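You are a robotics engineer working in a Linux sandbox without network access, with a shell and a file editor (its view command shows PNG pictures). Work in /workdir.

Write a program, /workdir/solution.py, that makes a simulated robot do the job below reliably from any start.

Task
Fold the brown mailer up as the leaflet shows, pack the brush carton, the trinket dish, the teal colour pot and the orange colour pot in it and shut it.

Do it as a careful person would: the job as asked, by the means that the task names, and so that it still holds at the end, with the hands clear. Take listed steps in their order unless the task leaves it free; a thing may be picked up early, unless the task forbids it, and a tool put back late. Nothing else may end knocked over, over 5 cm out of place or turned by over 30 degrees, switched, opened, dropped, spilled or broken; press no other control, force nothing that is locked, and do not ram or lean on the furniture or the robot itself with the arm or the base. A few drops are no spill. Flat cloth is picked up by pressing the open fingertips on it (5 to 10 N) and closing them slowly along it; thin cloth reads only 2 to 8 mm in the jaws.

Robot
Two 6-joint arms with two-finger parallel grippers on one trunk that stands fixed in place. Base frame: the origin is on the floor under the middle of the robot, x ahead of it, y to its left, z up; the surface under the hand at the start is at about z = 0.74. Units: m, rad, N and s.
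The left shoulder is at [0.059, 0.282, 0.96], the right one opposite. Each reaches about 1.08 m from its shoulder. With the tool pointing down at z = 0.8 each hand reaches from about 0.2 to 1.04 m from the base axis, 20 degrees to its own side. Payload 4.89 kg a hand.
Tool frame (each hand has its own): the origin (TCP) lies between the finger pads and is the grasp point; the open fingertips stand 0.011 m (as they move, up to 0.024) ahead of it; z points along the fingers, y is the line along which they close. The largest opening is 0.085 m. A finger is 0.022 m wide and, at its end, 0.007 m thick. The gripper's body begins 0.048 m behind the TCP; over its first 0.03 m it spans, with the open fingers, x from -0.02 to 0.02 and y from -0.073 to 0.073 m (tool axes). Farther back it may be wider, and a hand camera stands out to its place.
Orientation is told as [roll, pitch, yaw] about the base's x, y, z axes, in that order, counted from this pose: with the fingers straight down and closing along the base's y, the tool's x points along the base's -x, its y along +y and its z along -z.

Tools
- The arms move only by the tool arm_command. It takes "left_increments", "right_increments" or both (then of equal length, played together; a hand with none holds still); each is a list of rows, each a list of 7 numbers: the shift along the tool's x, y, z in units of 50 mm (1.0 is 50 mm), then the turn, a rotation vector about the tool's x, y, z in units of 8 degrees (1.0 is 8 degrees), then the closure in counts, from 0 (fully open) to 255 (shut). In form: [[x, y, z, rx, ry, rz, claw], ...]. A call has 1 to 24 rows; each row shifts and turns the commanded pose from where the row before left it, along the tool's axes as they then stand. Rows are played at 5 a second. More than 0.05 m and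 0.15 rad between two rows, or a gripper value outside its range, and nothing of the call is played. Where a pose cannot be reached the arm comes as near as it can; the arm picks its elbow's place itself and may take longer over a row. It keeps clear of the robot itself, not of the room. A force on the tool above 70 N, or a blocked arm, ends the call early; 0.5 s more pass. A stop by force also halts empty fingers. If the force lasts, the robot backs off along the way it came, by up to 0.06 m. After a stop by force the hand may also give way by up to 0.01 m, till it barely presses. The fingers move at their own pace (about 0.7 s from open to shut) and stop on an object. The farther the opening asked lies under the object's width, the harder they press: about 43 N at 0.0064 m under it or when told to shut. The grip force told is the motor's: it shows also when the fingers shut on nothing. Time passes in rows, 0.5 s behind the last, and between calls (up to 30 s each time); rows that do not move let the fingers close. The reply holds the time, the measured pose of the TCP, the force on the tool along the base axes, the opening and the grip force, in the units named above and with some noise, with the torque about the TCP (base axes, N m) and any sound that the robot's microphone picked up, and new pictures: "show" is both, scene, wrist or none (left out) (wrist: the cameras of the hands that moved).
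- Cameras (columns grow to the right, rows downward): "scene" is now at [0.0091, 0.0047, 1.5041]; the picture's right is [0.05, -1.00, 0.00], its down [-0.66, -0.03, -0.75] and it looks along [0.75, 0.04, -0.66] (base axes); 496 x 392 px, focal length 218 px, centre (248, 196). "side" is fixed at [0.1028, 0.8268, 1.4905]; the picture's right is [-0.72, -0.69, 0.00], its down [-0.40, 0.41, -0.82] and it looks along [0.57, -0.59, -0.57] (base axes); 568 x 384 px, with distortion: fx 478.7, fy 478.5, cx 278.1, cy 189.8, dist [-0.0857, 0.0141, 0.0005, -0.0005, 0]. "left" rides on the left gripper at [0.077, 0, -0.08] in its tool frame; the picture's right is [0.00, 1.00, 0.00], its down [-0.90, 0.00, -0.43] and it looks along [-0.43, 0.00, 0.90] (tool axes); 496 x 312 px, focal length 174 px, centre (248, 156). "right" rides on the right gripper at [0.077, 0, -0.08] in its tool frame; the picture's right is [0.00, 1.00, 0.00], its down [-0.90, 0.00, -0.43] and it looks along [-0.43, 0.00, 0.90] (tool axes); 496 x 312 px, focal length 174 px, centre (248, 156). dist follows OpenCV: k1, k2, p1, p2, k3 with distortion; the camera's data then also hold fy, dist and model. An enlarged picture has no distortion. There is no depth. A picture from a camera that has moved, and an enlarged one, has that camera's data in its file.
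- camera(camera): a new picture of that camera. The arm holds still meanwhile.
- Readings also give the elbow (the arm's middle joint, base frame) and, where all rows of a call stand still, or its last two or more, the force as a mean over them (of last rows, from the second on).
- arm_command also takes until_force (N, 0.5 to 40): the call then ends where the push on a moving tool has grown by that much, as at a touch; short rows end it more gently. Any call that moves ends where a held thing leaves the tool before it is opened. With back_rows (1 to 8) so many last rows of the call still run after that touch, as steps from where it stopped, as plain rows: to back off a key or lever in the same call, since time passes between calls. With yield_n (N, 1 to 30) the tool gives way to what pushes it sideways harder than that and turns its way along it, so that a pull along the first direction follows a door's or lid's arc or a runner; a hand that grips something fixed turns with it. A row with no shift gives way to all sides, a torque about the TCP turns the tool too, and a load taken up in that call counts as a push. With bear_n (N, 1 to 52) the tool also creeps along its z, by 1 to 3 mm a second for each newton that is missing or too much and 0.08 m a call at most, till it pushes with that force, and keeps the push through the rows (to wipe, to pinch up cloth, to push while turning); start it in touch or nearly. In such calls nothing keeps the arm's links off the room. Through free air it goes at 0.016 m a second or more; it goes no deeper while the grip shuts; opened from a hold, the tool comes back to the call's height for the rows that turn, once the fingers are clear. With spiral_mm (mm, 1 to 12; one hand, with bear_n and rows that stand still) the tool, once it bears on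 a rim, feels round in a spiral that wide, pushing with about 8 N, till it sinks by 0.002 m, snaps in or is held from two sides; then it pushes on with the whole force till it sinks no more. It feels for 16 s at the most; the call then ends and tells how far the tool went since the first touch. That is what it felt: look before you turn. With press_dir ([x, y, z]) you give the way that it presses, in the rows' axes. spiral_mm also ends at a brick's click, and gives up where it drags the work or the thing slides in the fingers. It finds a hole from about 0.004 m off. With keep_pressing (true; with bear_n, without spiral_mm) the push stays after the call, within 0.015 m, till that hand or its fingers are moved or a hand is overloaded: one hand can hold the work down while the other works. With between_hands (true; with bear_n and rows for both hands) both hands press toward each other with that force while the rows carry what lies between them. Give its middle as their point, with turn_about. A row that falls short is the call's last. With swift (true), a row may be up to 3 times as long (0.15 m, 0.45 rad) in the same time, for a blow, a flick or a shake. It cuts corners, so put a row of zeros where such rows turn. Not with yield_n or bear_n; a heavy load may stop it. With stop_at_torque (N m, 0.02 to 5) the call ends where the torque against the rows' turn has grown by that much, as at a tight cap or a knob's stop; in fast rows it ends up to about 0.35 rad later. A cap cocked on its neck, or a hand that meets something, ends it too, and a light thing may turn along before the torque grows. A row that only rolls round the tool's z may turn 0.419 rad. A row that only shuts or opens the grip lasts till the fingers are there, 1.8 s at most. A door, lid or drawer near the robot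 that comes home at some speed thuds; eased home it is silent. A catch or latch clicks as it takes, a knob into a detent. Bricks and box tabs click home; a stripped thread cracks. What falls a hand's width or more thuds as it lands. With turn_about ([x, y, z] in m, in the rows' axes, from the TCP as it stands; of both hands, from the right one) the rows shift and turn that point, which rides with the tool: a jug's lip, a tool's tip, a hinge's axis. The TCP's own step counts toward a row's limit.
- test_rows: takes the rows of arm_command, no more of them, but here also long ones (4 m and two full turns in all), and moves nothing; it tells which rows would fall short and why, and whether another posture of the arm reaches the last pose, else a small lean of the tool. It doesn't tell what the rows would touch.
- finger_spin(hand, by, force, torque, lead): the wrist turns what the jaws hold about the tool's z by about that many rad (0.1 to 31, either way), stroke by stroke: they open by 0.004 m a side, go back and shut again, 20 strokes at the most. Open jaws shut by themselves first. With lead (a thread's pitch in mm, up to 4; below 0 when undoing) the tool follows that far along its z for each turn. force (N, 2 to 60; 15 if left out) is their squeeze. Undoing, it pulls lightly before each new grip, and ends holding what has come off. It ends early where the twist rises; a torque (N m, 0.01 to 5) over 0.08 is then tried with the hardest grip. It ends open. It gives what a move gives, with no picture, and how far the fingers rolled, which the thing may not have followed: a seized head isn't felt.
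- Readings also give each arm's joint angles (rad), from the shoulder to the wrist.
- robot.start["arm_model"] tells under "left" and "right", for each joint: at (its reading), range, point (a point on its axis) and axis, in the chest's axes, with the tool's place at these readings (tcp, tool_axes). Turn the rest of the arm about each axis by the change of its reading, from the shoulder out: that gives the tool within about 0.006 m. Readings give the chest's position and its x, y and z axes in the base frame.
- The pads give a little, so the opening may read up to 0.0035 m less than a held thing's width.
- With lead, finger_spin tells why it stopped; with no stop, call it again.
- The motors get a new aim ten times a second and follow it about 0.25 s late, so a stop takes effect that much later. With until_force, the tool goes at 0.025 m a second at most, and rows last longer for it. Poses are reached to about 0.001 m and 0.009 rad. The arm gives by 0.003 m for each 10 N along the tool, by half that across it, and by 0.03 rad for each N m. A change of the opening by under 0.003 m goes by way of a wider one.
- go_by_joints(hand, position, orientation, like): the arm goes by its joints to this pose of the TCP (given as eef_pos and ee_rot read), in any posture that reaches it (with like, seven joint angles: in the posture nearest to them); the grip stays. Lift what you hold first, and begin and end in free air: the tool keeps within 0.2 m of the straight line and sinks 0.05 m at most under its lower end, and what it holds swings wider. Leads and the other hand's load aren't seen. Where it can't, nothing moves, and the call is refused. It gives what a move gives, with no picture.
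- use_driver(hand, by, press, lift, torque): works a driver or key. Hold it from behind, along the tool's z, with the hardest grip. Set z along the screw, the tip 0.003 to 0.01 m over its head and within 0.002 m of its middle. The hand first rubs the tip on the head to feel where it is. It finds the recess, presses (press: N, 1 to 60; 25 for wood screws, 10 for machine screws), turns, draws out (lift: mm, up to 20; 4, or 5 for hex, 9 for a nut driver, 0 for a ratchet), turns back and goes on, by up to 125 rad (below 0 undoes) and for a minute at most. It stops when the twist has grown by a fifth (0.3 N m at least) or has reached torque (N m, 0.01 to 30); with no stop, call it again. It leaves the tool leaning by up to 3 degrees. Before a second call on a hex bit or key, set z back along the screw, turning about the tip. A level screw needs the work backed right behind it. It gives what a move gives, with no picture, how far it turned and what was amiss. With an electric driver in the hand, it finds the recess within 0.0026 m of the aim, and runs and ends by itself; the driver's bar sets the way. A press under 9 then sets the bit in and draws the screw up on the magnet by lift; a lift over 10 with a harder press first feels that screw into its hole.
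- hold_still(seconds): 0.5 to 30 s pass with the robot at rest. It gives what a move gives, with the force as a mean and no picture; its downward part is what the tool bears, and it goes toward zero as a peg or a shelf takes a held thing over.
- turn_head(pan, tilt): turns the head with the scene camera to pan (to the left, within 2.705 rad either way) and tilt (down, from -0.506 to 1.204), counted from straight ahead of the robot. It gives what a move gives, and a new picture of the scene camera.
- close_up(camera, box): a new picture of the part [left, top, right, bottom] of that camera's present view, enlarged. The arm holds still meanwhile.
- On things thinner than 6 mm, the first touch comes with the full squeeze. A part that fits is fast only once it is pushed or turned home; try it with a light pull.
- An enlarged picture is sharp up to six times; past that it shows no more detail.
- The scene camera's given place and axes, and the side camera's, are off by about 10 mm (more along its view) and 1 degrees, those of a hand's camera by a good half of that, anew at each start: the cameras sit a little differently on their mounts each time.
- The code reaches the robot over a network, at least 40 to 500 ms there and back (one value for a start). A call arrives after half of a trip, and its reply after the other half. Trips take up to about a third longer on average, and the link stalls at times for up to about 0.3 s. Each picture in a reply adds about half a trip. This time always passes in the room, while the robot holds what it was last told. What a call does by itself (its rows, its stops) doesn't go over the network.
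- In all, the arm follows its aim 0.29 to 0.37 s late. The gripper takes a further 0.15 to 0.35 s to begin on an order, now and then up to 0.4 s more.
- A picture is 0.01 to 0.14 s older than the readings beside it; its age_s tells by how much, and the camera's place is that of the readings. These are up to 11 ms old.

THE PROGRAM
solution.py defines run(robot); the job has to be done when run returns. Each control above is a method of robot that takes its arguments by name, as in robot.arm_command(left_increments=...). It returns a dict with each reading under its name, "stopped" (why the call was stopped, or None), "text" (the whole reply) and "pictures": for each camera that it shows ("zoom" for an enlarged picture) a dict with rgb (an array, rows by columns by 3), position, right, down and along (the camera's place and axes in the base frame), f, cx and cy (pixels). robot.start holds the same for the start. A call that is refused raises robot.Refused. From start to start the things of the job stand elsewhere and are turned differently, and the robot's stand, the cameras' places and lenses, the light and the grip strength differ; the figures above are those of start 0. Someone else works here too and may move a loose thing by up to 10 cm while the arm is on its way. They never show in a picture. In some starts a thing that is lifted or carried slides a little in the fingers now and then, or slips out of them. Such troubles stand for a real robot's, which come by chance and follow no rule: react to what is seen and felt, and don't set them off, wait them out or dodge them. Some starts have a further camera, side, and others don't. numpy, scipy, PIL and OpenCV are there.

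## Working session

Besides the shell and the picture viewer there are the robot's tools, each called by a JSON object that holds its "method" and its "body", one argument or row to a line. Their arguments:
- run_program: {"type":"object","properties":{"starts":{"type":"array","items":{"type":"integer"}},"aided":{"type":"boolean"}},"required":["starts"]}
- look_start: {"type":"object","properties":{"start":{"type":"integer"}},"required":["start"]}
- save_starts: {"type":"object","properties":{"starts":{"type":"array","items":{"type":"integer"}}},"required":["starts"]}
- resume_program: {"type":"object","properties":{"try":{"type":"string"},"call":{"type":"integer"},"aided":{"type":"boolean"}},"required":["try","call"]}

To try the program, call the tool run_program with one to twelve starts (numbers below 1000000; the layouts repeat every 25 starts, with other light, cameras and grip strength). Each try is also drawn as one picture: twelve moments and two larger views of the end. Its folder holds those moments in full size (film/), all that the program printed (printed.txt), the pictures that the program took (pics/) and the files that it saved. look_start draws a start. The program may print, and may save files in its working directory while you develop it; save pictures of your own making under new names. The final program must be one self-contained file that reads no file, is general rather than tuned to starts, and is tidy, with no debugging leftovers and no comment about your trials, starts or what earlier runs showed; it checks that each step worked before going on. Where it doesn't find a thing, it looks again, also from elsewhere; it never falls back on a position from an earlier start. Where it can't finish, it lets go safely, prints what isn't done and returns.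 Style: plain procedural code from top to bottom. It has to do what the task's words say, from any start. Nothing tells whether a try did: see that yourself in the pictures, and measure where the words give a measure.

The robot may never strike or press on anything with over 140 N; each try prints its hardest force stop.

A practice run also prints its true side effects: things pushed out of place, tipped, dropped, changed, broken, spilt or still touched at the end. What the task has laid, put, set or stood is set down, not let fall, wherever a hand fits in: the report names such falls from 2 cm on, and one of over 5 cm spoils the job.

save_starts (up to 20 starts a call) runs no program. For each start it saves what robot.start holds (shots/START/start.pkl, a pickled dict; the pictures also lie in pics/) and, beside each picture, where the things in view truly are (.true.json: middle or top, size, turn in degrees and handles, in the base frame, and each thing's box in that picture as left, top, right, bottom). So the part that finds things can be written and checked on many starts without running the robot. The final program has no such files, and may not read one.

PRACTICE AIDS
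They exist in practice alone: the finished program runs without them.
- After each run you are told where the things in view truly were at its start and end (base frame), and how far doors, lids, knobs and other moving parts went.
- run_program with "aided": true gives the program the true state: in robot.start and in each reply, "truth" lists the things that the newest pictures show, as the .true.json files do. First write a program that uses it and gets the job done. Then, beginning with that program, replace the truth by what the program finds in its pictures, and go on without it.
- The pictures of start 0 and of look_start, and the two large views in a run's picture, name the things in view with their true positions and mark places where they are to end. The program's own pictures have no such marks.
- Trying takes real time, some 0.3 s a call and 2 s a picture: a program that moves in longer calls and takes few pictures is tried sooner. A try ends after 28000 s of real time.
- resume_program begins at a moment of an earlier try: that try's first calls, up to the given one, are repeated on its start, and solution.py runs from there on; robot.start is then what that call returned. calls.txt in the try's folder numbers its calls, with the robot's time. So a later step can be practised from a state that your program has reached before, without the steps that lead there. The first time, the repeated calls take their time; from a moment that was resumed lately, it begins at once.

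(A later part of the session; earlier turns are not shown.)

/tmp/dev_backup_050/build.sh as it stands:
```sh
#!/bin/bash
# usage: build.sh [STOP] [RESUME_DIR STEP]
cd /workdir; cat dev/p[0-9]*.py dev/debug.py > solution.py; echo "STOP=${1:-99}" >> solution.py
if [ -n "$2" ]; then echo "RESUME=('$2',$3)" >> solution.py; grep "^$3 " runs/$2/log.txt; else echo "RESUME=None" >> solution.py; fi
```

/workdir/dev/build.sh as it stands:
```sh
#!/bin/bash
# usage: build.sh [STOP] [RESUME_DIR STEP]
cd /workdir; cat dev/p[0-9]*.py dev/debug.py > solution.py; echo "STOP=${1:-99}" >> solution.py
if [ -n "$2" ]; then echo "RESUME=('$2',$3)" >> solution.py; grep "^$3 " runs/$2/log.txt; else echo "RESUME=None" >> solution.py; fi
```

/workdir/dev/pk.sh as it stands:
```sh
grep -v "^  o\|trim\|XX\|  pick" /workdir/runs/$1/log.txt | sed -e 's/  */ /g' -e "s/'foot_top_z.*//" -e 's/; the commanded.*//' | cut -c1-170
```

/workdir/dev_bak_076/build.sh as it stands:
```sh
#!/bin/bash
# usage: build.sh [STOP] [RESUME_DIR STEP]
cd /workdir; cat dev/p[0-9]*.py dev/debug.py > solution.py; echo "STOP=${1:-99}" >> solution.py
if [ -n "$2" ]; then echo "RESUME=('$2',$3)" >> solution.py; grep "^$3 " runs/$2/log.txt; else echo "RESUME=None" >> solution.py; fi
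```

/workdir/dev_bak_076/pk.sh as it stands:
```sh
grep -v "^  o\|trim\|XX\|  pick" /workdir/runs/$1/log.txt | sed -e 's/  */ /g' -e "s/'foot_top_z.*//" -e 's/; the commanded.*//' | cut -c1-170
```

```bash
cd /workdir; sh dev/pk.sh 075_start16
```

```text
10 pack('teal pot',) #329 t0
 in tp[-51 20] | td[194 251 10] cp[-51 19 12]
11 pack('orange pot',) #355 t549
 in tp[-50 20] op[-48 -22] | td[194 252 10] cp[-51 19 12] cp[-48 -22 12]
12 pack('brush carton',) #381 t583
 DD dropped brush carton 65 | bc[62 0 43]t46y-2 td[194 251 10] cp[-51 19 12] cp[-48 -22 12]
 TT dropped
12 pack('brush carton',) #407 t616
 in tp[-51 20] op[-49 -22] bc[72 8] | bc[61 0 43]t46y-2 td[194 251 10] cp[-51 19 12] cp[-48 -22 12]
 SS draw in brush carton #418
 in tp[-51 20] op[-49 -22] bc[37 9] | bc[26 7 11]y-2 td[194 251 10] cp[-51 19 12] cp[-48 -22 12]
 SS slide brush carton #441
 in tp[-51 20] op[-49 -21] bc[14 34] | bc[15 32 11]y-2 td[194 249 10] cp[-51 20 12] cp[-48 -22 12]
13 pack('trinket dish',) #492 t729
 MM #510 trinket dish now at [654. 111. 750.] {'yaw': -45.0, 'tilt': 180, 
 DD dropped trinket dish 98 | bc[15 32 11]y-2 td[152 -10 10]t180 cp[-51 19 12] cp[-48 -23 12]
 TT dropped
13 pack('trinket dish',) #518 t762
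 SS stray [array([ 18., -10.])]
 in tp[-53 20] op[-50 -22] bc[12 35] td[ 18 -10] | bc[14 34 11]y-3 td[19 -9 12]t180 cp[-52 19 12] cp[-48 -23 12]
14 fold_wing('left',) #561 t818
end 818.2
```

```bash
cd /workdir; sed -i 's/for point in footprint(stray, place)) > 93:/for point in footprint(stray, place)) > 102:/' dev/p5.py; grep -c "> 102" dev/p5.py; dev/build.sh; python3 -c "import ast;ast.parse(open('solution.py').read())"; rm -rf dev_bak_069; cp -r dev dev_bak_076
```

```text
1
```

{"method": "run_program", "body": {
  "starts": [102,103,104,106,107,108,109,110,112,113],
  "aided": true
}}

```text
start 102: the program ran to its end; ended at 1088 s after 575 calls; force stops 0; side effects: none; picture: runs/076_start102/film.png
truly, at the start (base frame, m): brown mailer middle [0.772, -0.011, 0.741], turned -91.0 degrees; brush carton middle [0.738, 0.332, 0.749], turned 83.0 degrees; brown mailer inside top [0.776, -0.011, 0.742], turned -91.0 degrees; trinket dish middle [0.951, 0.301, 0.75], turned 9.0 degrees; colour pot middle [0.649, -0.206, 0.75], turned 171.0 degrees; colour pot middle [1.017, -0.181, 0.75], turned 29.0 degrees; brown mailer left inner wall middle [0.776, 0.165, 0.741], turned to 0.0 degrees (shut 90.0, open 0.0); brass thumb nut middle [0.83, 0.415, 0.746], turned -90.0 degrees; brown mailer left wall top middle [0.775, 0.136, 0.741], turned to 0.0 degrees (shut 90.0, open 0.0); brown mailer left front ear middle [0.693, 0.104, 0.741], turned to -0.0 degrees (shut 90.0, open 0.0); brown mailer left outer wall middle [0.775, 0.107, 0.741], turned to -0.0 degrees (shut 90.0, open 0.0); letter a block middle [0.74, 0.505, 0.76], turned -85.0 degrees; letter d block middle [0.68, 0.505, 0.76], turned 94.0 degrees; brown mailer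 right front ear middle [0.688, -0.122, 0.741], turned to -0.0 degrees (shut 90.0, open 0.0); brown mailer left back ear middle [0.856, 0.1, 0.741], turned to 0.0 degrees (shut 90.0, open 0.0); letter m block middle [0.74, 0.555, 0.76], turned -92.0 degrees
truly, at the end (base frame, m): brown mailer middle [0.654, -0.001, 0.741], turned -88.0 degrees; brush carton middle [0.686, 0.022, 0.751], turned -88.0 degrees; brown mailer inside top [0.658, 0.0, 0.742], turned -88.0 degrees; trinket dish middle [0.642, 0.017, 0.752], turned 9.0 degrees; colour pot middle [0.678, -0.051, 0.752], turned 171.0 degrees; colour pot middle [0.633, -0.052, 0.752], turned 31.0 degrees; letter d block middle [0.68, 0.505, 0.76], turned 94.0 degrees; pouring collar middle [0.69, -0.45, 0.746], turned -90.0 degrees; plaster cup model middle [0.685, -0.545, 0.766], turned -90.0 degrees; letter e block middle [0.68, 0.555, 0.76], turned -93.0 degrees; letter h block middle [0.68, 0.605, 0.76], turned -87.0 degrees; letter a block middle [0.74, 0.505, 0.76], turned -85.0 degrees; letter m block middle [0.74, 0.555, 0.76], turned -92.0 degrees; type tray middle [0.71, 0.605, 0.745], turned -90.0 degrees; letter a block middle [0.68, 0.655, 0.76], turned -94.0 degrees; foot ring middle [0.69, -0.63, 0.745], turned -90.0 degrees
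truly, parts that move: brown mailer left inner wall turns from 90 (shut) to 0 (open) degrees: 0 at the start, 0 to 92.9 on the way, 91.8 at the end; brown mailer left wall top turns from 90 (shut) to 0 (open) degrees: 0 at the start, 0 to 101.5 on the way, 87.5 at the end; brown mailer left front ear turns from 90 (shut) to 0 (open) degrees: -0 at the start, -48.8 to 166.6 on the way, 89.5 at the end; brown mailer left outer wall turns from 90 (shut) to 0 (open) degrees: -0 at the start, -0.2 to 91.2 on the way, 89.5 at the end; brown mailer right front ear turns from 90 (shut) to 0 (open) degrees: -0 at the start, -48.8 to 166.2 on the way, 89.5 at the end; brown mailer left back ear turns from 90 (shut) to 0 (open) degrees: 0 at the start, -48.6 to 163.3 on the way, 89.5 at the end; brown mailer front wall turns from 90 (shut) to 0 (open) degrees: 0 at the start, 0 to 157.9 on the way, 86.2 at the end; brown mailer back wall turns from 90 (shut) to 0 (open) degrees: -0 at the start, -0.2 to 157.4 on the way, 89.4 at the end
The mailer is folded, packed and shut.

start 103: the program ran to its end; ended at 906 s after 587 calls; force stops 0; side effects: none; picture: runs/076_start103/film.png
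truly, at the start (base frame, m): brown mailer middle [0.86, -0.097, 0.741], turned 88.0 degrees; brush carton middle [0.963, 0.17, 0.749], turned 20.0 degrees; brown mailer inside top [0.856, -0.097, 0.742], turned 88.0 degrees; trinket dish middle [0.889, 0.25, 0.75], turned -95.0 degrees; colour pot middle [1.023, -0.339, 0.75], turned -57.0 degrees; colour pot middle [0.831, -0.351, 0.75], turned 15.0 degrees; brown mailer left lid wing middle [0.69, -0.193, 0.741], turned to 0.0 degrees (shut 90.0, open 0.0); brown mailer left back ear middle [0.775, -0.207, 0.741], turned to 0.0 degrees (shut 90.0, open 0.0); brown mailer left inner wall middle [0.854, -0.273, 0.741], turned to 0.0 degrees (shut 90.0, open 0.0); brown mailer left wall top middle [0.855, -0.244, 0.741], turned to 0.0 degrees (shut 90.0, open 0.0); brown mailer left outer wall middle [0.856, -0.215, 0.741], turned to -0.0 degrees (shut 90.0, open 0.0); pouring collar middle [0.74, -0.55, 0.746], turned -90.0 degrees; brown mailer right lid wing middle [0.697, 0.012, 0.741], turned to 0.0 degrees (shut 90.0, open 0.0); brown mailer lid middle [0.695, -0.091, 0.741], turned to -0.0 degrees (shut 90.0, open 0.0); letter d block middle [0.73, 0.405, 0.76], turned 94.0 degrees; mould key middle [0.835, -0.523, 0.748], turned -90.0 degrees
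truly, at the end (base frame, m): brown mailer middle [0.707, -0.041, 0.741], turned -90.0 degrees; brush carton middle [0.737, -0.024, 0.751], turned -90.0 degrees; brown mailer inside top [0.711, -0.041, 0.742], turned -90.0 degrees; trinket dish middle [0.691, -0.023, 0.752], turned -49.0 degrees; colour pot middle [0.733, -0.09, 0.752], turned -59.0 degrees; colour pot middle [0.688, -0.089, 0.752], turned 16.0 degrees; letter e block middle [0.73, 0.455, 0.76], turned -93.0 degrees; letter d block middle [0.73, 0.405, 0.76], turned 94.0 degrees; letter h block middle [0.73, 0.505, 0.76], turned -87.0 degrees; letter a block middle [0.73, 0.555, 0.76], turned -94.0 degrees; pouring collar middle [0.74, -0.55, 0.746], turned -90.0 degrees; type tray middle [0.76, 0.505, 0.745], turned -90.0 degrees; letter m block middle [0.79, 0.455, 0.76], turned -92.0 degrees; letter a block middle [0.79, 0.405, 0.76], turned -85.0 degrees; letter k block middle [0.79, 0.505, 0.76], turned -86.0 degrees; letter d block middle [0.79, 0.555, 0.76], turned 87.0 degrees
truly, parts that move: brown mailer left lid wing turns from 90 (shut) to 0 (open) degrees: 0 at the start, -0.3 to 170.5 on the way, 97.3 at the end; brown mailer left back ear turns from 90 (shut) to 0 (open) degrees: 0 at the start, -40.5 to 166.2 on the way, 89.5 at the end; brown mailer left inner wall turns from 90 (shut) to 0 (open) degrees: 0 at the start, 0 to 105.3 on the way, 91.7 at the end; brown mailer left wall top turns from 90 (shut) to 0 (open) degrees: 0 at the start, 0 to 102.4 on the way, 87.6 at the end; brown mailer left outer wall turns from 90 (shut) to 0 (open) degrees: -0 at the start, -0.2 to 90.6 on the way, 89.5 at the end; brown mailer right lid wing turns from 90 (shut) to 0 (open) degrees: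 0 at the start, 0 to 170.9 on the way, 97.3 at the end; brown mailer lid turns from 90 (shut) to 0 (open) degrees: -0 at the start, -8.7 to 89.3 on the way, 89.3 at the end; brown mailer back wall turns from 90 (shut) to 0 (open) degrees: -0 at the start, -0.1 to 155.5 on the way, 91.4 at the end
The mailer is folded, packed and shut.

start 104: the program ran to its end; ended at 1058 s after 711 calls; force stops 0; side effects: none; picture: runs/076_start104/film.png
truly, at the start (base frame, m): brown mailer middle [0.76, -0.075, 0.741], turned -75.0 degrees; brush carton middle [0.714, 0.27, 0.749], turned 12.0 degrees; brown mailer inside top [0.764, -0.074, 0.742], turned -75.0 degrees; trinket dish middle [0.842, 0.175, 0.75], turned 93.0 degrees; colour pot middle [0.829, -0.419, 0.75], turned 110.0 degrees; colour pot middle [0.957, -0.272, 0.75], turned -134.0 degrees; letter d block middle [0.68, 0.405, 0.76], turned 94.0 degrees; brown mailer left inner wall middle [0.713, 0.095, 0.741], turned to 0.0 degrees (shut 90.0, open 0.0); brown mailer left wall top middle [0.721, 0.067, 0.741], turned to 0.0 degrees (shut 90.0, open 0.0); brown mailer left front ear middle [0.652, 0.012, 0.741], turned to -0.0 degrees (shut 90.0, open 0.0); letter a block middle [0.74, 0.405, 0.76], turned -85.0 degrees; pouring collar middle [0.69, -0.55, 0.746], turned -90.0 degrees; letter e block middle [0.68, 0.455, 0.76], turned -93.0 degrees; brown mailer left outer wall middle [0.729, 0.039, 0.741], turned to -0.0 degrees (shut 90.0, open 0.0); brown mailer right front ear middle [0.712, -0.205, 0.741], turned to -0.0 degrees (shut 90.0, open 0.0); brass thumb nut middle [0.83, 0.315, 0.746], turned -90.0 degrees
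truly, at the end (base frame, m): brown mailer middle [0.664, -0.04, 0.741], turned -88.0 degrees; brush carton middle [0.7, -0.017, 0.751], turned -89.0 degrees; brown mailer inside top [0.668, -0.04, 0.742], turned -88.0 degrees; trinket dish middle [0.652, -0.022, 0.752], turned 94.0 degrees; colour pot middle [0.687, -0.089, 0.752], turned 111.0 degrees; colour pot middle [0.644, -0.089, 0.752], turned -133.0 degrees; letter d block middle [0.68, 0.405, 0.76], turned 94.0 degrees; letter e block middle [0.68, 0.455, 0.76], turned -93.0 degrees; letter h block middle [0.68, 0.505, 0.76], turned -87.0 degrees; letter a block middle [0.68, 0.555, 0.76], turned -94.0 degrees; pouring collar middle [0.69, -0.55, 0.746], turned -90.0 degrees; type tray middle [0.71, 0.505, 0.745], turned -90.0 degrees; letter a block middle [0.74, 0.405, 0.76], turned -85.0 degrees; letter m block middle [0.74, 0.455, 0.76], turned -92.0 degrees; letter k block middle [0.74, 0.505, 0.76], turned -86.0 degrees; letter d block middle [0.74, 0.555, 0.76], turned 87.0 degrees
truly, parts that move: brown mailer left inner wall turns from 90 (shut) to 0 (open) degrees: 0 at the start, 0 to 111 on the way, 90.8 at the end; brown mailer left wall top turns from 90 (shut) to 0 (open) degrees: 0 at the start, 0 to 96.1 on the way, 88.4 at the end; brown mailer left front ear turns from 90 (shut) to 0 (open) degrees: -0 at the start, -51.5 to 168.2 on the way, 89.5 at the end; brown mailer left outer wall turns from 90 (shut) to 0 (open) degrees: -0 at the start, -0.2 to 92 on the way, 89.5 at the end; brown mailer right front ear turns from 90 (shut) to 0 (open) degrees: -0 at the start, -51.5 to 164.4 on the way, 89.5 at the end; brown mailer front wall turns from 90 (shut) to 0 (open) degrees: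 0 at the start, 0 to 158.4 on the way, 85.8 at the end; brown mailer back wall turns from 90 (shut) to 0 (open) degrees: -0 at the start, -0 to 156.6 on the way, 86.7 at the end; brown mailer left back ear turns from 90 (shut) to 0 (open) degrees: 0 at the start, -45.1 to 162.3 on the way, 89.5 at the end
fold_back_wall: the front and back walls do not stand upright
fold_side: the tabs of the left wall have not clicked in
fold_side: the tabs of the left wall have not clicked in
The mailer is folded, packed and shut.

start 106: the program ran to its end; ended at 1011 s after 657 calls; force stops 0; side effects: none; picture: runs/076_start106/film.png
truly, at the start (base frame, m): brown mailer middle [0.814, -0.205, 0.741], turned 14.0 degrees; brush carton middle [0.745, 0.205, 0.749], turned 147.0 degrees; brown mailer inside top [0.813, -0.201, 0.742], turned 14.0 degrees; trinket dish middle [0.987, 0.155, 0.75], turned -74.0 degrees; colour pot middle [0.956, -0.345, 0.75], turned 148.0 degrees; colour pot middle [0.767, -0.437, 0.75], turned -58.0 degrees; brown mailer left inner wall middle [0.643, -0.247, 0.741], turned to -0.0 degrees (shut 90.0, open 0.0); brown mailer left wall top middle [0.671, -0.24, 0.741], turned to -0.0 degrees (shut 90.0, open 0.0); brown mailer left outer wall middle [0.699, -0.233, 0.741], turned to -0.0 degrees (shut 90.0, open 0.0); brown mailer left front ear middle [0.724, -0.311, 0.741], turned to -0.0 degrees (shut 90.0, open 0.0); brown mailer tuck flap middle [0.756, 0.032, 0.741], turned to -0.0 degrees (shut 90.0, open 0.0); brown mailer left lid wing middle [0.674, -0.067, 0.741], turned to 0.0 degrees (shut 90.0, open 0.0); brown mailer left back ear middle [0.685, -0.153, 0.741], turned to 0.0 degrees (shut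 90.0, open 0.0); brown mailer lid middle [0.774, -0.045, 0.741], turned to -0.0 degrees (shut 90.0, open 0.0); letter d block middle [0.73, 0.405, 0.76], turned 94.0 degrees; pouring collar middle [0.74, -0.55, 0.746], turned -90.0 degrees
truly, at the end (base frame, m): brown mailer middle [0.715, -0.04, 0.741], turned -89.0 degrees; brush carton middle [0.751, -0.019, 0.751], turned 91.0 degrees; brown mailer inside top [0.719, -0.04, 0.742], turned -89.0 degrees; trinket dish middle [0.701, -0.023, 0.752], turned -72.0 degrees; colour pot middle [0.737, -0.086, 0.752], turned 149.0 degrees; colour pot middle [0.696, -0.09, 0.752], turned -57.0 degrees; letter e block middle [0.73, 0.455, 0.76], turned -93.0 degrees; letter d block middle [0.73, 0.405, 0.76], turned 94.0 degrees; letter h block middle [0.73, 0.505, 0.76], turned -87.0 degrees; letter a block middle [0.73, 0.555, 0.76], turned -94.0 degrees; pouring collar middle [0.74, -0.55, 0.746], turned -90.0 degrees; type tray middle [0.76, 0.505, 0.745], turned -90.0 degrees; letter m block middle [0.79, 0.455, 0.76], turned -92.0 degrees; letter a block middle [0.79, 0.405, 0.76], turned -85.0 degrees; letter k block middle [0.79, 0.505, 0.76], turned -86.0 degrees; letter d block middle [0.79, 0.555, 0.76], turned 87.0 degrees
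truly, parts that move: brown mailer left inner wall turns from 90 (shut) to 0 (open) degrees: -0 at the start, -0 to 114.1 on the way, 90.4 at the end; brown mailer left wall top turns from 90 (shut) to 0 (open) degrees: -0 at the start, -0 to 94.3 on the way, 88.9 at the end; brown mailer left outer wall turns from 90 (shut) to 0 (open) degrees: -0 at the start, -0.2 to 92.3 on the way, 89.5 at the end; brown mailer left front ear turns from 90 (shut) to 0 (open) degrees: -0 at the start, -43.4 to 166.8 on the way, 89.5 at the end; brown mailer tuck flap turns from 90 (shut) to 0 (open) degrees: -0 at the start, -0 to 104 on the way, 85.8 at the end; brown mailer left lid wing turns from 90 (shut) to 0 (open) degrees: 0 at the start, -0.3 to 164.4 on the way, 94.4 at the end; brown mailer left back ear turns from 90 (shut) to 0 (open) degrees: 0 at the start, -40.2 to 165.3 on the way, 89.5 at the end; brown mailer lid turns from 90 (shut) to 0 (open) degrees: -0 at the start, -7.6 to 92.9 on the way, 92.9 at the end
fold_side: the tabs of the left wall have not clicked in
The mailer is folded, packed and shut.

start 107: the program ran to its end; ended at 1208 s after 664 calls; force stops 0; side effects: none; picture: runs/076_start107/film.png
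truly, at the start (base frame, m): brown mailer middle [0.838, 0.059, 0.741], turned 87.0 degrees; brush carton middle [0.745, 0.313, 0.749], turned -151.0 degrees; brown mailer inside top [0.834, 0.059, 0.742], turned 87.0 degrees; trinket dish middle [0.985, 0.229, 0.75], turned 167.0 degrees; colour pot middle [0.709, -0.234, 0.75], turned -116.0 degrees; colour pot middle [0.969, -0.379, 0.75], turned 167.0 degrees; letter d block middle [0.73, 0.455, 0.76], turned 94.0 degrees; letter a block middle [0.79, 0.455, 0.76], turned -85.0 degrees; brown mailer right lid wing middle [0.677, 0.171, 0.741], turned to 0.0 degrees (shut 90.0, open 0.0); brown mailer right back ear middle [0.763, 0.176, 0.741], turned to 0.0 degrees (shut 90.0, open 0.0); letter e block middle [0.73, 0.505, 0.76], turned -93.0 degrees; brown mailer right inner wall middle [0.847, 0.235, 0.741], turned to 0.0 degrees (shut 90.0, open 0.0); brass thumb nut middle [0.88, 0.365, 0.746], turned -90.0 degrees; brown mailer right wall top middle [0.846, 0.206, 0.741], turned to 0.0 degrees (shut 90.0, open 0.0); letter m block middle [0.79, 0.505, 0.76], turned -92.0 degrees; brown mailer right outer wall middle [0.844, 0.177, 0.741], turned to -0.0 degrees (shut 90.0, open 0.0)
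truly, at the end (base frame, m): brown mailer middle [0.714, -0.029, 0.741], turned -88.0 degrees; brush carton middle [0.749, -0.01, 0.751], turned 91.0 degrees; brown mailer inside top [0.718, -0.029, 0.742], turned -88.0 degrees; trinket dish middle [0.702, -0.014, 0.752], turned 168.0 degrees; colour pot middle [0.737, -0.077, 0.752], turned -117.0 degrees; colour pot middle [0.694, -0.079, 0.752], turned 171.0 degrees; letter d block middle [0.73, 0.455, 0.76], turned 94.0 degrees; letter e block middle [0.73, 0.505, 0.76], turned -93.0 degrees; letter h block middle [0.73, 0.555, 0.76], turned -87.0 degrees; pouring collar middle [0.74, -0.5, 0.746], turned -90.0 degrees; plaster cup model middle [0.735, -0.595, 0.766], turned -90.0 degrees; letter a block middle [0.73, 0.605, 0.76], turned -94.0 degrees; letter a block middle [0.79, 0.455, 0.76], turned -85.0 degrees; letter m block middle [0.79, 0.505, 0.76], turned -92.0 degrees; type tray middle [0.76, 0.555, 0.745], turned -90.0 degrees; letter k block middle [0.79, 0.555, 0.76], turned -86.0 degrees
truly, parts that move: brown mailer right lid wing turns from 90 (shut) to 0 (open) degrees: 0 at the start, -0.2 to 163.2 on the way, 94.3 at the end; brown mailer right back ear turns from 90 (shut) to 0 (open) degrees: 0 at the start, -43.1 to 163.2 on the way, 89.5 at the end; brown mailer right inner wall turns from 90 (shut) to 0 (open) degrees: 0 at the start, 0 to 93.3 on the way, 91.5 at the end; brown mailer right wall top turns from 90 (shut) to 0 (open) degrees: 0 at the start, 0 to 100.7 on the way, 87.8 at the end; brown mailer right outer wall turns from 90 (shut) to 0 (open) degrees: -0 at the start, -0.2 to 90.7 on the way, 89.5 at the end; brown mailer lid turns from 90 (shut) to 0 (open) degrees: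 -0 at the start, -8.7 to 90.8 on the way, 90.8 at the end; brown mailer back wall turns from 90 (shut) to 0 (open) degrees: -0 at the start, -0 to 156.1 on the way, 88.9 at the end; brown mailer tuck flap turns from 90 (shut) to 0 (open) degrees: -0 at the start, -0 to 105.7 on the way, 88.1 at the end
fold_side: the tabs of the left wall have not clicked in
The mailer is folded, packed and shut.

start 108: the program ran to its end; ended at 1092 s after 709 calls; force stops 0; side effects: none; picture: runs/076_start108/film.png
truly, at the start (base frame, m): brown mailer middle [0.753, 0.037, 0.741], turned -68.0 degrees; brush carton middle [0.693, 0.293, 0.749], turned -168.0 degrees; brown mailer inside top [0.756, 0.039, 0.742], turned -68.0 degrees; trinket dish middle [0.867, 0.286, 0.75], turned 145.0 degrees; colour pot middle [0.718, -0.225, 0.75], turned 85.0 degrees; colour pot middle [0.91, -0.166, 0.75], turned -49.0 degrees; brown mailer right front ear middle [0.72, -0.098, 0.741], turned to -0.0 degrees (shut 90.0, open 0.0); letter d block middle [0.68, 0.505, 0.76], turned 94.0 degrees; brown mailer front wall middle [0.676, 0.006, 0.741], turned to 0.0 degrees (shut 90.0, open 0.0); letter a block middle [0.74, 0.505, 0.76], turned -85.0 degrees; letter e block middle [0.68, 0.555, 0.76], turned -93.0 degrees; brass thumb nut middle [0.83, 0.415, 0.746], turned -90.0 degrees; letter m block middle [0.74, 0.555, 0.76], turned -92.0 degrees; brown mailer right outer wall middle [0.797, -0.072, 0.741], turned to 0.0 degrees (shut 90.0, open 0.0); brown mailer right wall top middle [0.809, -0.099, 0.741], turned to 0.0 degrees (shut 90.0, open 0.0); brown mailer left inner wall middle [0.686, 0.2, 0.741], turned to 0.0 degrees (shut 90.0,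 open 0.0)
truly, at the end (base frame, m): brown mailer middle [0.66, 0.0, 0.741], turned -90.0 degrees; brush carton middle [0.692, 0.02, 0.751], turned 90.0 degrees; brown mailer inside top [0.664, 0.0, 0.742], turned -90.0 degrees; trinket dish middle [0.649, 0.02, 0.752], turned 144.0 degrees; colour pot middle [0.682, -0.048, 0.752], turned 82.0 degrees; colour pot middle [0.64, -0.047, 0.752], turned -47.0 degrees; letter d block middle [0.68, 0.505, 0.76], turned 94.0 degrees; pouring collar middle [0.69, -0.45, 0.746], turned -90.0 degrees; plaster cup model middle [0.685, -0.545, 0.766], turned -90.0 degrees; letter e block middle [0.68, 0.555, 0.76], turned -93.0 degrees; letter h block middle [0.68, 0.605, 0.76], turned -87.0 degrees; letter a block middle [0.74, 0.505, 0.76], turned -85.0 degrees; letter m block middle [0.74, 0.555, 0.76], turned -92.0 degrees; foot ring middle [0.69, -0.63, 0.745], turned -90.0 degrees; type tray middle [0.71, 0.605, 0.745], turned -90.0 degrees; letter a block middle [0.68, 0.655, 0.76], turned -94.0 degrees
truly, parts that move: brown mailer right front ear turns from 90 (shut) to 0 (open) degrees: -0 at the start, -43.1 to 171.3 on the way, 89.5 at the end; brown mailer front wall turns from 90 (shut) to 0 (open) degrees: 0 at the start, 0 to 156.5 on the way, 86.7 at the end; brown mailer right outer wall turns from 90 (shut) to 0 (open) degrees: 0 at the start, 0 to 91.1 on the way, 89.5 at the end; brown mailer right wall top turns from 90 (shut) to 0 (open) degrees: 0 at the start, 0 to 103.3 on the way, 88.7 at the end; brown mailer left inner wall turns from 90 (shut) to 0 (open) degrees: 0 at the start, 0 to 123.7 on the way, 90 at the end; brown mailer back wall turns from 90 (shut) to 0 (open) degrees: -0 at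 the start, -0.2 to 156.3 on the way, 86.9 at the end; brown mailer left outer wall turns from 90 (shut) to 0 (open) degrees: -0 at the start, -0.2 to 94.9 on the way, 89.5 at the end; brown mailer left back ear turns from 90 (shut) to 0 (open) degrees: 0 at the start, -44 to 156.1 on the way, 89.5 at the end
fold_side: the tabs of the left wall have not clicked in
fold_side: the left wall does not stay upright
The mailer is folded, packed and shut.

start 109: the program ran to its end; ended at 916 s after 580 calls; force stops 0; side effects: none; picture: runs/076_start109/film.png
truly, at the start (base frame, m): brown mailer middle [0.782, -0.054, 0.741], turned -102.0 degrees; brush carton middle [0.701, 0.191, 0.749], turned 79.0 degrees; brown mailer inside top [0.786, -0.055, 0.742], turned -102.0 degrees; trinket dish middle [0.8, 0.307, 0.75], turned -9.0 degrees; colour pot middle [0.862, -0.215, 0.75], turned 172.0 degrees; colour pot middle [0.884, -0.294, 0.75], turned -117.0 degrees; pouring collar middle [0.69, -0.45, 0.746], turned -90.0 degrees; brown mailer left front ear middle [0.727, 0.074, 0.741], turned to -0.0 degrees (shut 90.0, open 0.0); mould key middle [0.785, -0.423, 0.748], turned -90.0 degrees; plaster cup model middle [0.685, -0.545, 0.766], turned -90.0 degrees; mould key middle [0.84, -0.418, 0.748], turned -90.0 degrees; brown mailer left inner wall middle [0.82, 0.118, 0.741], turned to 0.0 degrees (shut 90.0, open 0.0); brown mailer left wall top middle [0.814, 0.09, 0.741], turned to 0.0 degrees (shut 90.0, open 0.0); brown mailer right inner wall middle [0.744, -0.226, 0.741], turned to 0.0 degrees (shut 90.0, open 0.0); brown mailer left outer wall middle [0.808, 0.061, 0.741], turned to 0.0 degrees (shut 90.0, open 0.0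); mould key middle [0.895, -0.424, 0.748], turned -90.0 degrees
truly, at the end (base frame, m): brown mailer middle [0.661, -0.002, 0.741], turned -89.0 degrees; brush carton middle [0.693, 0.02, 0.751], turned -89.0 degrees; brown mailer inside top [0.665, -0.002, 0.742], turned -89.0 degrees; trinket dish middle [0.648, 0.015, 0.752], turned -8.0 degrees; colour pot middle [0.679, -0.052, 0.752], turned 170.0 degrees; colour pot middle [0.64, -0.052, 0.752], turned -117.0 degrees; letter d block middle [0.68, 0.505, 0.76], turned 94.0 degrees; pouring collar middle [0.69, -0.45, 0.746], turned -90.0 degrees; plaster cup model middle [0.685, -0.545, 0.766], turned -90.0 degrees; letter e block middle [0.68, 0.555, 0.76], turned -93.0 degrees; letter h block middle [0.68, 0.605, 0.76], turned -87.0 degrees; letter a block middle [0.74, 0.505, 0.76], turned -85.0 degrees; letter m block middle [0.74, 0.555, 0.76], turned -92.0 degrees; foot ring middle [0.69, -0.63, 0.745], turned -90.0 degrees; type tray middle [0.71, 0.605, 0.745], turned -90.0 degrees; letter a block middle [0.68, 0.655, 0.76], turned -94.0 degrees
truly, parts that move: brown mailer left front ear turns from 90 (shut) to 0 (open) degrees: -0 at the start, -46.2 to 165.3 on the way, 89.5 at the end; brown mailer left inner wall turns from 90 (shut) to 0 (open) degrees: 0 at the start, 0 to 106.2 on the way, 91.8 at the end; brown mailer left wall top turns from 90 (shut) to 0 (open) degrees: 0 at the start, 0 to 87.7 on the way, 87.5 at the end; brown mailer right inner wall turns from 90 (shut) to 0 (open) degrees: 0 at the start, 0 to 98.7 on the way, 90.3 at the end; brown mailer left outer wall turns from 90 (shut) to 0 (open) degrees: 0 at the start, -0.2 to 92.1 on the way, 89.5 at the end;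 brown mailer front wall turns from 90 (shut) to 0 (open) degrees: 0 at the start, 0 to 157.3 on the way, 85.8 at the end; brown mailer right outer wall turns from 90 (shut) to 0 (open) degrees: -0 at the start, -0.2 to 91.6 on the way, 89.5 at the end; brown mailer right front ear turns from 90 (shut) to 0 (open) degrees: -0 at the start, -46.2 to 164.8 on the way, 89.5 at the end
The mailer is folded, packed and shut.

start 110: the program ran to its end; ended at 834 s after 569 calls; force stops 0; side effects: none; picture: runs/076_start110/film.png
truly, at the start (base frame, m): brown mailer middle [0.758, 0.024, 0.741], turned -81.0 degrees; brush carton middle [0.773, 0.344, 0.749], turned 72.0 degrees; brown mailer inside top [0.762, 0.024, 0.742], turned -81.0 degrees; trinket dish middle [0.874, 0.377, 0.75], turned -134.0 degrees; colour pot middle [1.034, -0.131, 0.75], turned 56.0 degrees; colour pot middle [0.721, -0.253, 0.75], turned -22.0 degrees; brown mailer right front ear middle [0.695, -0.1, 0.741], turned to -0.0 degrees (shut 90.0, open 0.0); brown mailer left inner wall middle [0.731, 0.198, 0.741], turned to 0.0 degrees (shut 90.0, open 0.0); brown mailer left front ear middle [0.661, 0.123, 0.741], turned to -0.0 degrees (shut 90.0, open 0.0); brown mailer left wall top middle [0.736, 0.169, 0.741], turned to 0.0 degrees (shut 90.0, open 0.0); brown mailer left outer wall middle [0.74, 0.14, 0.741], turned to -0.0 degrees (shut 90.0, open 0.0); brown mailer front wall middle [0.676, 0.011, 0.741], turned to 0.0 degrees (shut 90.0, open 0.0); brown mailer right wall top middle [0.781, -0.122, 0.741], turned to 0.0 degrees (shut 90.0, open 0.0); brown mailer right outer wall middle [0.776, -0.093, 0.741], turned to 0.0 degrees (shut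 90.0, open 0.0); brown mailer right inner wall middle [0.785, -0.15, 0.741], turned to 0.0 degrees (shut 90.0, open 0.0); brown mailer left back ear middle [0.822, 0.148, 0.741], turned to 0.0 degrees (shut 90.0, open 0.0)
truly, at the end (base frame, m): brown mailer middle [0.709, 0.031, 0.741], turned -89.0 degrees; brush carton middle [0.744, 0.056, 0.751], turned -89.0 degrees; brown mailer inside top [0.713, 0.031, 0.742], turned -89.0 degrees; trinket dish middle [0.694, 0.049, 0.752], turned -132.0 degrees; colour pot middle [0.731, -0.017, 0.752], turned 58.0 degrees; colour pot middle [0.688, -0.019, 0.752], turned -22.0 degrees; plaster cup model middle [0.735, -0.495, 0.766], turned -90.0 degrees; pouring collar middle [0.74, -0.4, 0.746], turned -90.0 degrees; letter d block middle [0.73, 0.555, 0.76], turned 94.0 degrees; letter e block middle [0.73, 0.605, 0.76], turned -93.0 degrees; foot ring middle [0.74, -0.58, 0.745], turned -90.0 degrees; letter a block middle [0.79, 0.555, 0.76], turned -85.0 degrees; letter h block middle [0.73, 0.655, 0.76], turned -87.0 degrees; letter m block middle [0.79, 0.605, 0.76], turned -92.0 degrees; mould key middle [0.835, -0.373, 0.748], turned -90.0 degrees; brown mailer left front ear middle [0.673, 0.118, 0.768], turned to 89.5 degrees (shut 90.0, open 0.0)
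truly, parts that move: brown mailer right front ear turns from 90 (shut) to 0 (open) degrees: -0 at the start, -45.6 to 163 on the way, 89.5 at the end; brown mailer left inner wall turns from 90 (shut) to 0 (open) degrees: 0 at the start, 0 to 95 on the way, 90.6 at the end; brown mailer left front ear turns from 90 (shut) to 0 (open) degrees: -0 at the start, -45.6 to 162.8 on the way, 89.5 at the end; brown mailer left wall top turns from 90 (shut) to 0 (open) degrees: 0 at the start, 0 to 100.7 on the way, 88.6 at the end; brown mailer left outer wall turns from 90 (shut) to 0 (open) degrees: -0 at the start, -0.2 to 91.3 on the way, 89.5 at the end; brown mailer front wall turns from 90 (shut) to 0 (open) degrees: 0 at the start, 0 to 157.1 on the way, 86.1 at the end; brown mailer right wall top turns from 90 (shut) to 0 (open) degrees: 0 at the start, 0 to 100.8 on the way, 87.4 at the end; brown mailer right outer wall turns from 90 (shut) to 0 (open) degrees: 0 at the start, -0.1 to 90.9 on the way, 89.5 at the end
The mailer is folded, packed and shut.

start 112: the program ran to its end; ended at 836 s after 576 calls; force stops 0; side effects: none; picture: runs/076_start112/film.png
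truly, at the start (base frame, m): brown mailer middle [0.74, -0.018, 0.741], turned -82.0 degrees; brush carton middle [0.691, 0.245, 0.749], turned -25.0 degrees; brown mailer inside top [0.744, -0.017, 0.742], turned -82.0 degrees; trinket dish middle [1.0, 0.278, 0.75], turned -88.0 degrees; colour pot middle [0.975, -0.193, 0.75], turned -106.0 degrees; colour pot middle [0.88, -0.216, 0.75], turned 148.0 degrees; brown mailer left inner wall middle [0.714, 0.157, 0.741], turned to 0.0 degrees (shut 90.0, open 0.0); brown mailer right front ear middle [0.676, -0.141, 0.741], turned to -0.0 degrees (shut 90.0, open 0.0); brown mailer left wall top middle [0.719, 0.128, 0.741], turned to 0.0 degrees (shut 90.0, open 0.0); brown mailer left front ear middle [0.643, 0.082, 0.741], turned to -0.0 degrees (shut 90.0, open 0.0); brown mailer left outer wall middle [0.723, 0.099, 0.741], turned to -0.0 degrees (shut 90.0, open 0.0); brown mailer right inner wall middle [0.766, -0.192, 0.741], turned to 0.0 degrees (shut 90.0, open 0.0); brown mailer right wall top middle [0.762, -0.163, 0.741], turned to 0.0 degrees (shut 90.0, open 0.0); brown mailer right outer wall middle [0.758, -0.134, 0.741], turned to 0.0 degrees (shut 90.0, open 0.0); brown mailer front wall middle [0.659, -0.03, 0.741], turned to 0.0 degrees (shut 90.0, open 0.0); brown mailer left back ear middle [0.804, 0.106, 0.741], turned to 0.0 degrees (shut 90.0, open 0.0)
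truly, at the end (base frame, m): brown mailer middle [0.662, -0.001, 0.741], turned -90.0 degrees; brush carton middle [0.691, 0.018, 0.751], turned -89.0 degrees; brown mailer inside top [0.666, -0.001, 0.742], turned -90.0 degrees; trinket dish middle [0.647, 0.018, 0.752], turned -83.0 degrees; colour pot middle [0.687, -0.048, 0.752], turned -104.0 degrees; colour pot middle [0.64, -0.051, 0.752], turned 150.0 degrees; letter d block middle [0.68, 0.505, 0.76], turned 94.0 degrees; pouring collar middle [0.69, -0.45, 0.746], turned -90.0 degrees; plaster cup model middle [0.685, -0.545, 0.766], turned -90.0 degrees; letter e block middle [0.68, 0.555, 0.76], turned -93.0 degrees; letter a block middle [0.74, 0.505, 0.76], turned -85.0 degrees; letter h block middle [0.68, 0.605, 0.76], turned -87.0 degrees; letter m block middle [0.74, 0.555, 0.76], turned -92.0 degrees; type tray middle [0.71, 0.605, 0.745], turned -90.0 degrees; letter a block middle [0.68, 0.655, 0.76], turned -94.0 degrees; foot ring middle [0.69, -0.63, 0.745], turned -90.0 degrees
truly, parts that move: brown mailer left inner wall turns from 90 (shut) to 0 (open) degrees: 0 at the start, 0 to 106.7 on the way, 90.9 at the end; brown mailer right front ear turns from 90 (shut) to 0 (open) degrees: -0 at the start, -48.8 to 163.3 on the way, 89.5 at the end; brown mailer left wall top turns from 90 (shut) to 0 (open) degrees: 0 at the start, 0 to 97.6 on the way, 88.3 at the end; brown mailer left front ear turns from 90 (shut) to 0 (open) degrees: -0 at the start, -48.8 to 165.5 on the way, 89.5 at the end; brown mailer left outer wall turns from 90 (shut) to 0 (open) degrees: -0 at the start, -0.2 to 91.4 on the way, 89.5 at the end; brown mailer right inner wall turns from 90 (shut) to 0 (open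) degrees: 0 at the start, 0 to 104 on the way, 90.9 at the end; brown mailer right wall top turns from 90 (shut) to 0 (open) degrees: 0 at the start, 0 to 100.3 on the way, 88.4 at the end; brown mailer right outer wall turns from 90 (shut) to 0 (open) degrees: 0 at the start, -0.1 to 91 on the way, 89.5 at the end
The mailer is folded, packed and shut.

start 113: the program ran to its end; ended at 1137 s after 661 calls; force stops 0; side effects: none; picture: runs/076_start113/film.png
truly, at the start (base frame, m): brown mailer middle [0.889, -0.032, 0.741], turned 69.0 degrees; brush carton middle [0.787, 0.274, 0.749], turned 131.0 degrees; brown mailer inside top [0.885, -0.031, 0.742], turned 69.0 degrees; trinket dish middle [0.914, 0.277, 0.75], turned 149.0 degrees; colour pot middle [0.807, -0.336, 0.75], turned 6.0 degrees; colour pot middle [0.818, -0.268, 0.75], turned 56.0 degrees; brown mailer left inner wall middle [0.826, -0.197, 0.741], turned to 0.0 degrees (shut 90.0, open 0.0); pouring collar middle [0.69, -0.45, 0.746], turned -90.0 degrees; brown mailer left back ear middle [0.773, -0.109, 0.741], turned to 0.0 degrees (shut 90.0, open 0.0); mould key middle [0.785, -0.423, 0.748], turned -90.0 degrees; brown mailer left lid wing middle [0.696, -0.069, 0.741], turned to 0.0 degrees (shut 90.0, open 0.0); brown mailer left wall top middle [0.837, -0.17, 0.741], turned to 0.0 degrees (shut 90.0, open 0.0); brown mailer left outer wall middle [0.847, -0.143, 0.741], turned to -0.0 degrees (shut 90.0, open 0.0); mould key middle [0.84, -0.418, 0.748], turned -90.0 degrees; plaster cup model middle [0.685, -0.545, 0.766], turned -90.0 degrees; mould key middle [0.895, -0.424, 0.748], turned -90.0 degrees
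truly, at the end (base frame, m): brown mailer middle [0.661, -0.001, 0.741], turned -88.0 degrees; brush carton middle [0.694, 0.025, 0.751], turned 93.0 degrees; brown mailer inside top [0.665, 0.0, 0.742], turned -88.0 degrees; trinket dish middle [0.648, 0.019, 0.752], turned 151.0 degrees; colour pot middle [0.689, -0.05, 0.752], turned 6.0 degrees; colour pot middle [0.645, -0.05, 0.752], turned 61.0 degrees; letter d block middle [0.68, 0.505, 0.76], turned 94.0 degrees; pouring collar middle [0.69, -0.45, 0.746], turned -90.0 degrees; plaster cup model middle [0.685, -0.545, 0.766], turned -90.0 degrees; letter e block middle [0.68, 0.555, 0.76], turned -93.0 degrees; letter a block middle [0.74, 0.505, 0.76], turned -85.0 degrees; letter m block middle [0.74, 0.555, 0.76], turned -92.0 degrees; type tray middle [0.71, 0.605, 0.745], turned -90.0 degrees; letter a block middle [0.68, 0.655, 0.76], turned -94.0 degrees; foot ring middle [0.69, -0.63, 0.745], turned -90.0 degrees; mould key middle [0.785, -0.423, 0.748], turned -90.0 degrees
truly, parts that move: brown mailer left inner wall turns from 90 (shut) to 0 (open) degrees: 0 at the start, -1.4 to 120.5 on the way, 91.5 at the end; brown mailer left back ear turns from 90 (shut) to 0 (open) degrees: 0 at the start, -41.1 to 154.2 on the way, 89.5 at the end; brown mailer left lid wing turns from 90 (shut) to 0 (open) degrees: 0 at the start, -0.4 to 168.5 on the way, 97.3 at the end; brown mailer left wall top turns from 90 (shut) to 0 (open) degrees: 0 at the start, 0 to 99.5 on the way, 87.7 at the end; brown mailer left outer wall turns from 90 (shut) to 0 (open) degrees: -0 at the start, -0.2 to 96.1 on the way, 89.5 at the end; brown mailer lid turns from 90 (shut) to 0 (open) degrees: -0 at the start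, -8.8 to 93.9 on the way, 93.9 at the end; brown mailer back wall turns from 90 (shut) to 0 (open) degrees: -0 at the start, -0 to 155.6 on the way, 87 at the end; brown mailer tuck flap turns from 90 (shut) to 0 (open) degrees: -0 at the start, -0 to 105.9 on the way, 85 at the end
fold_side: the left wall does not stay upright
The mailer is folded, packed and shut.
```

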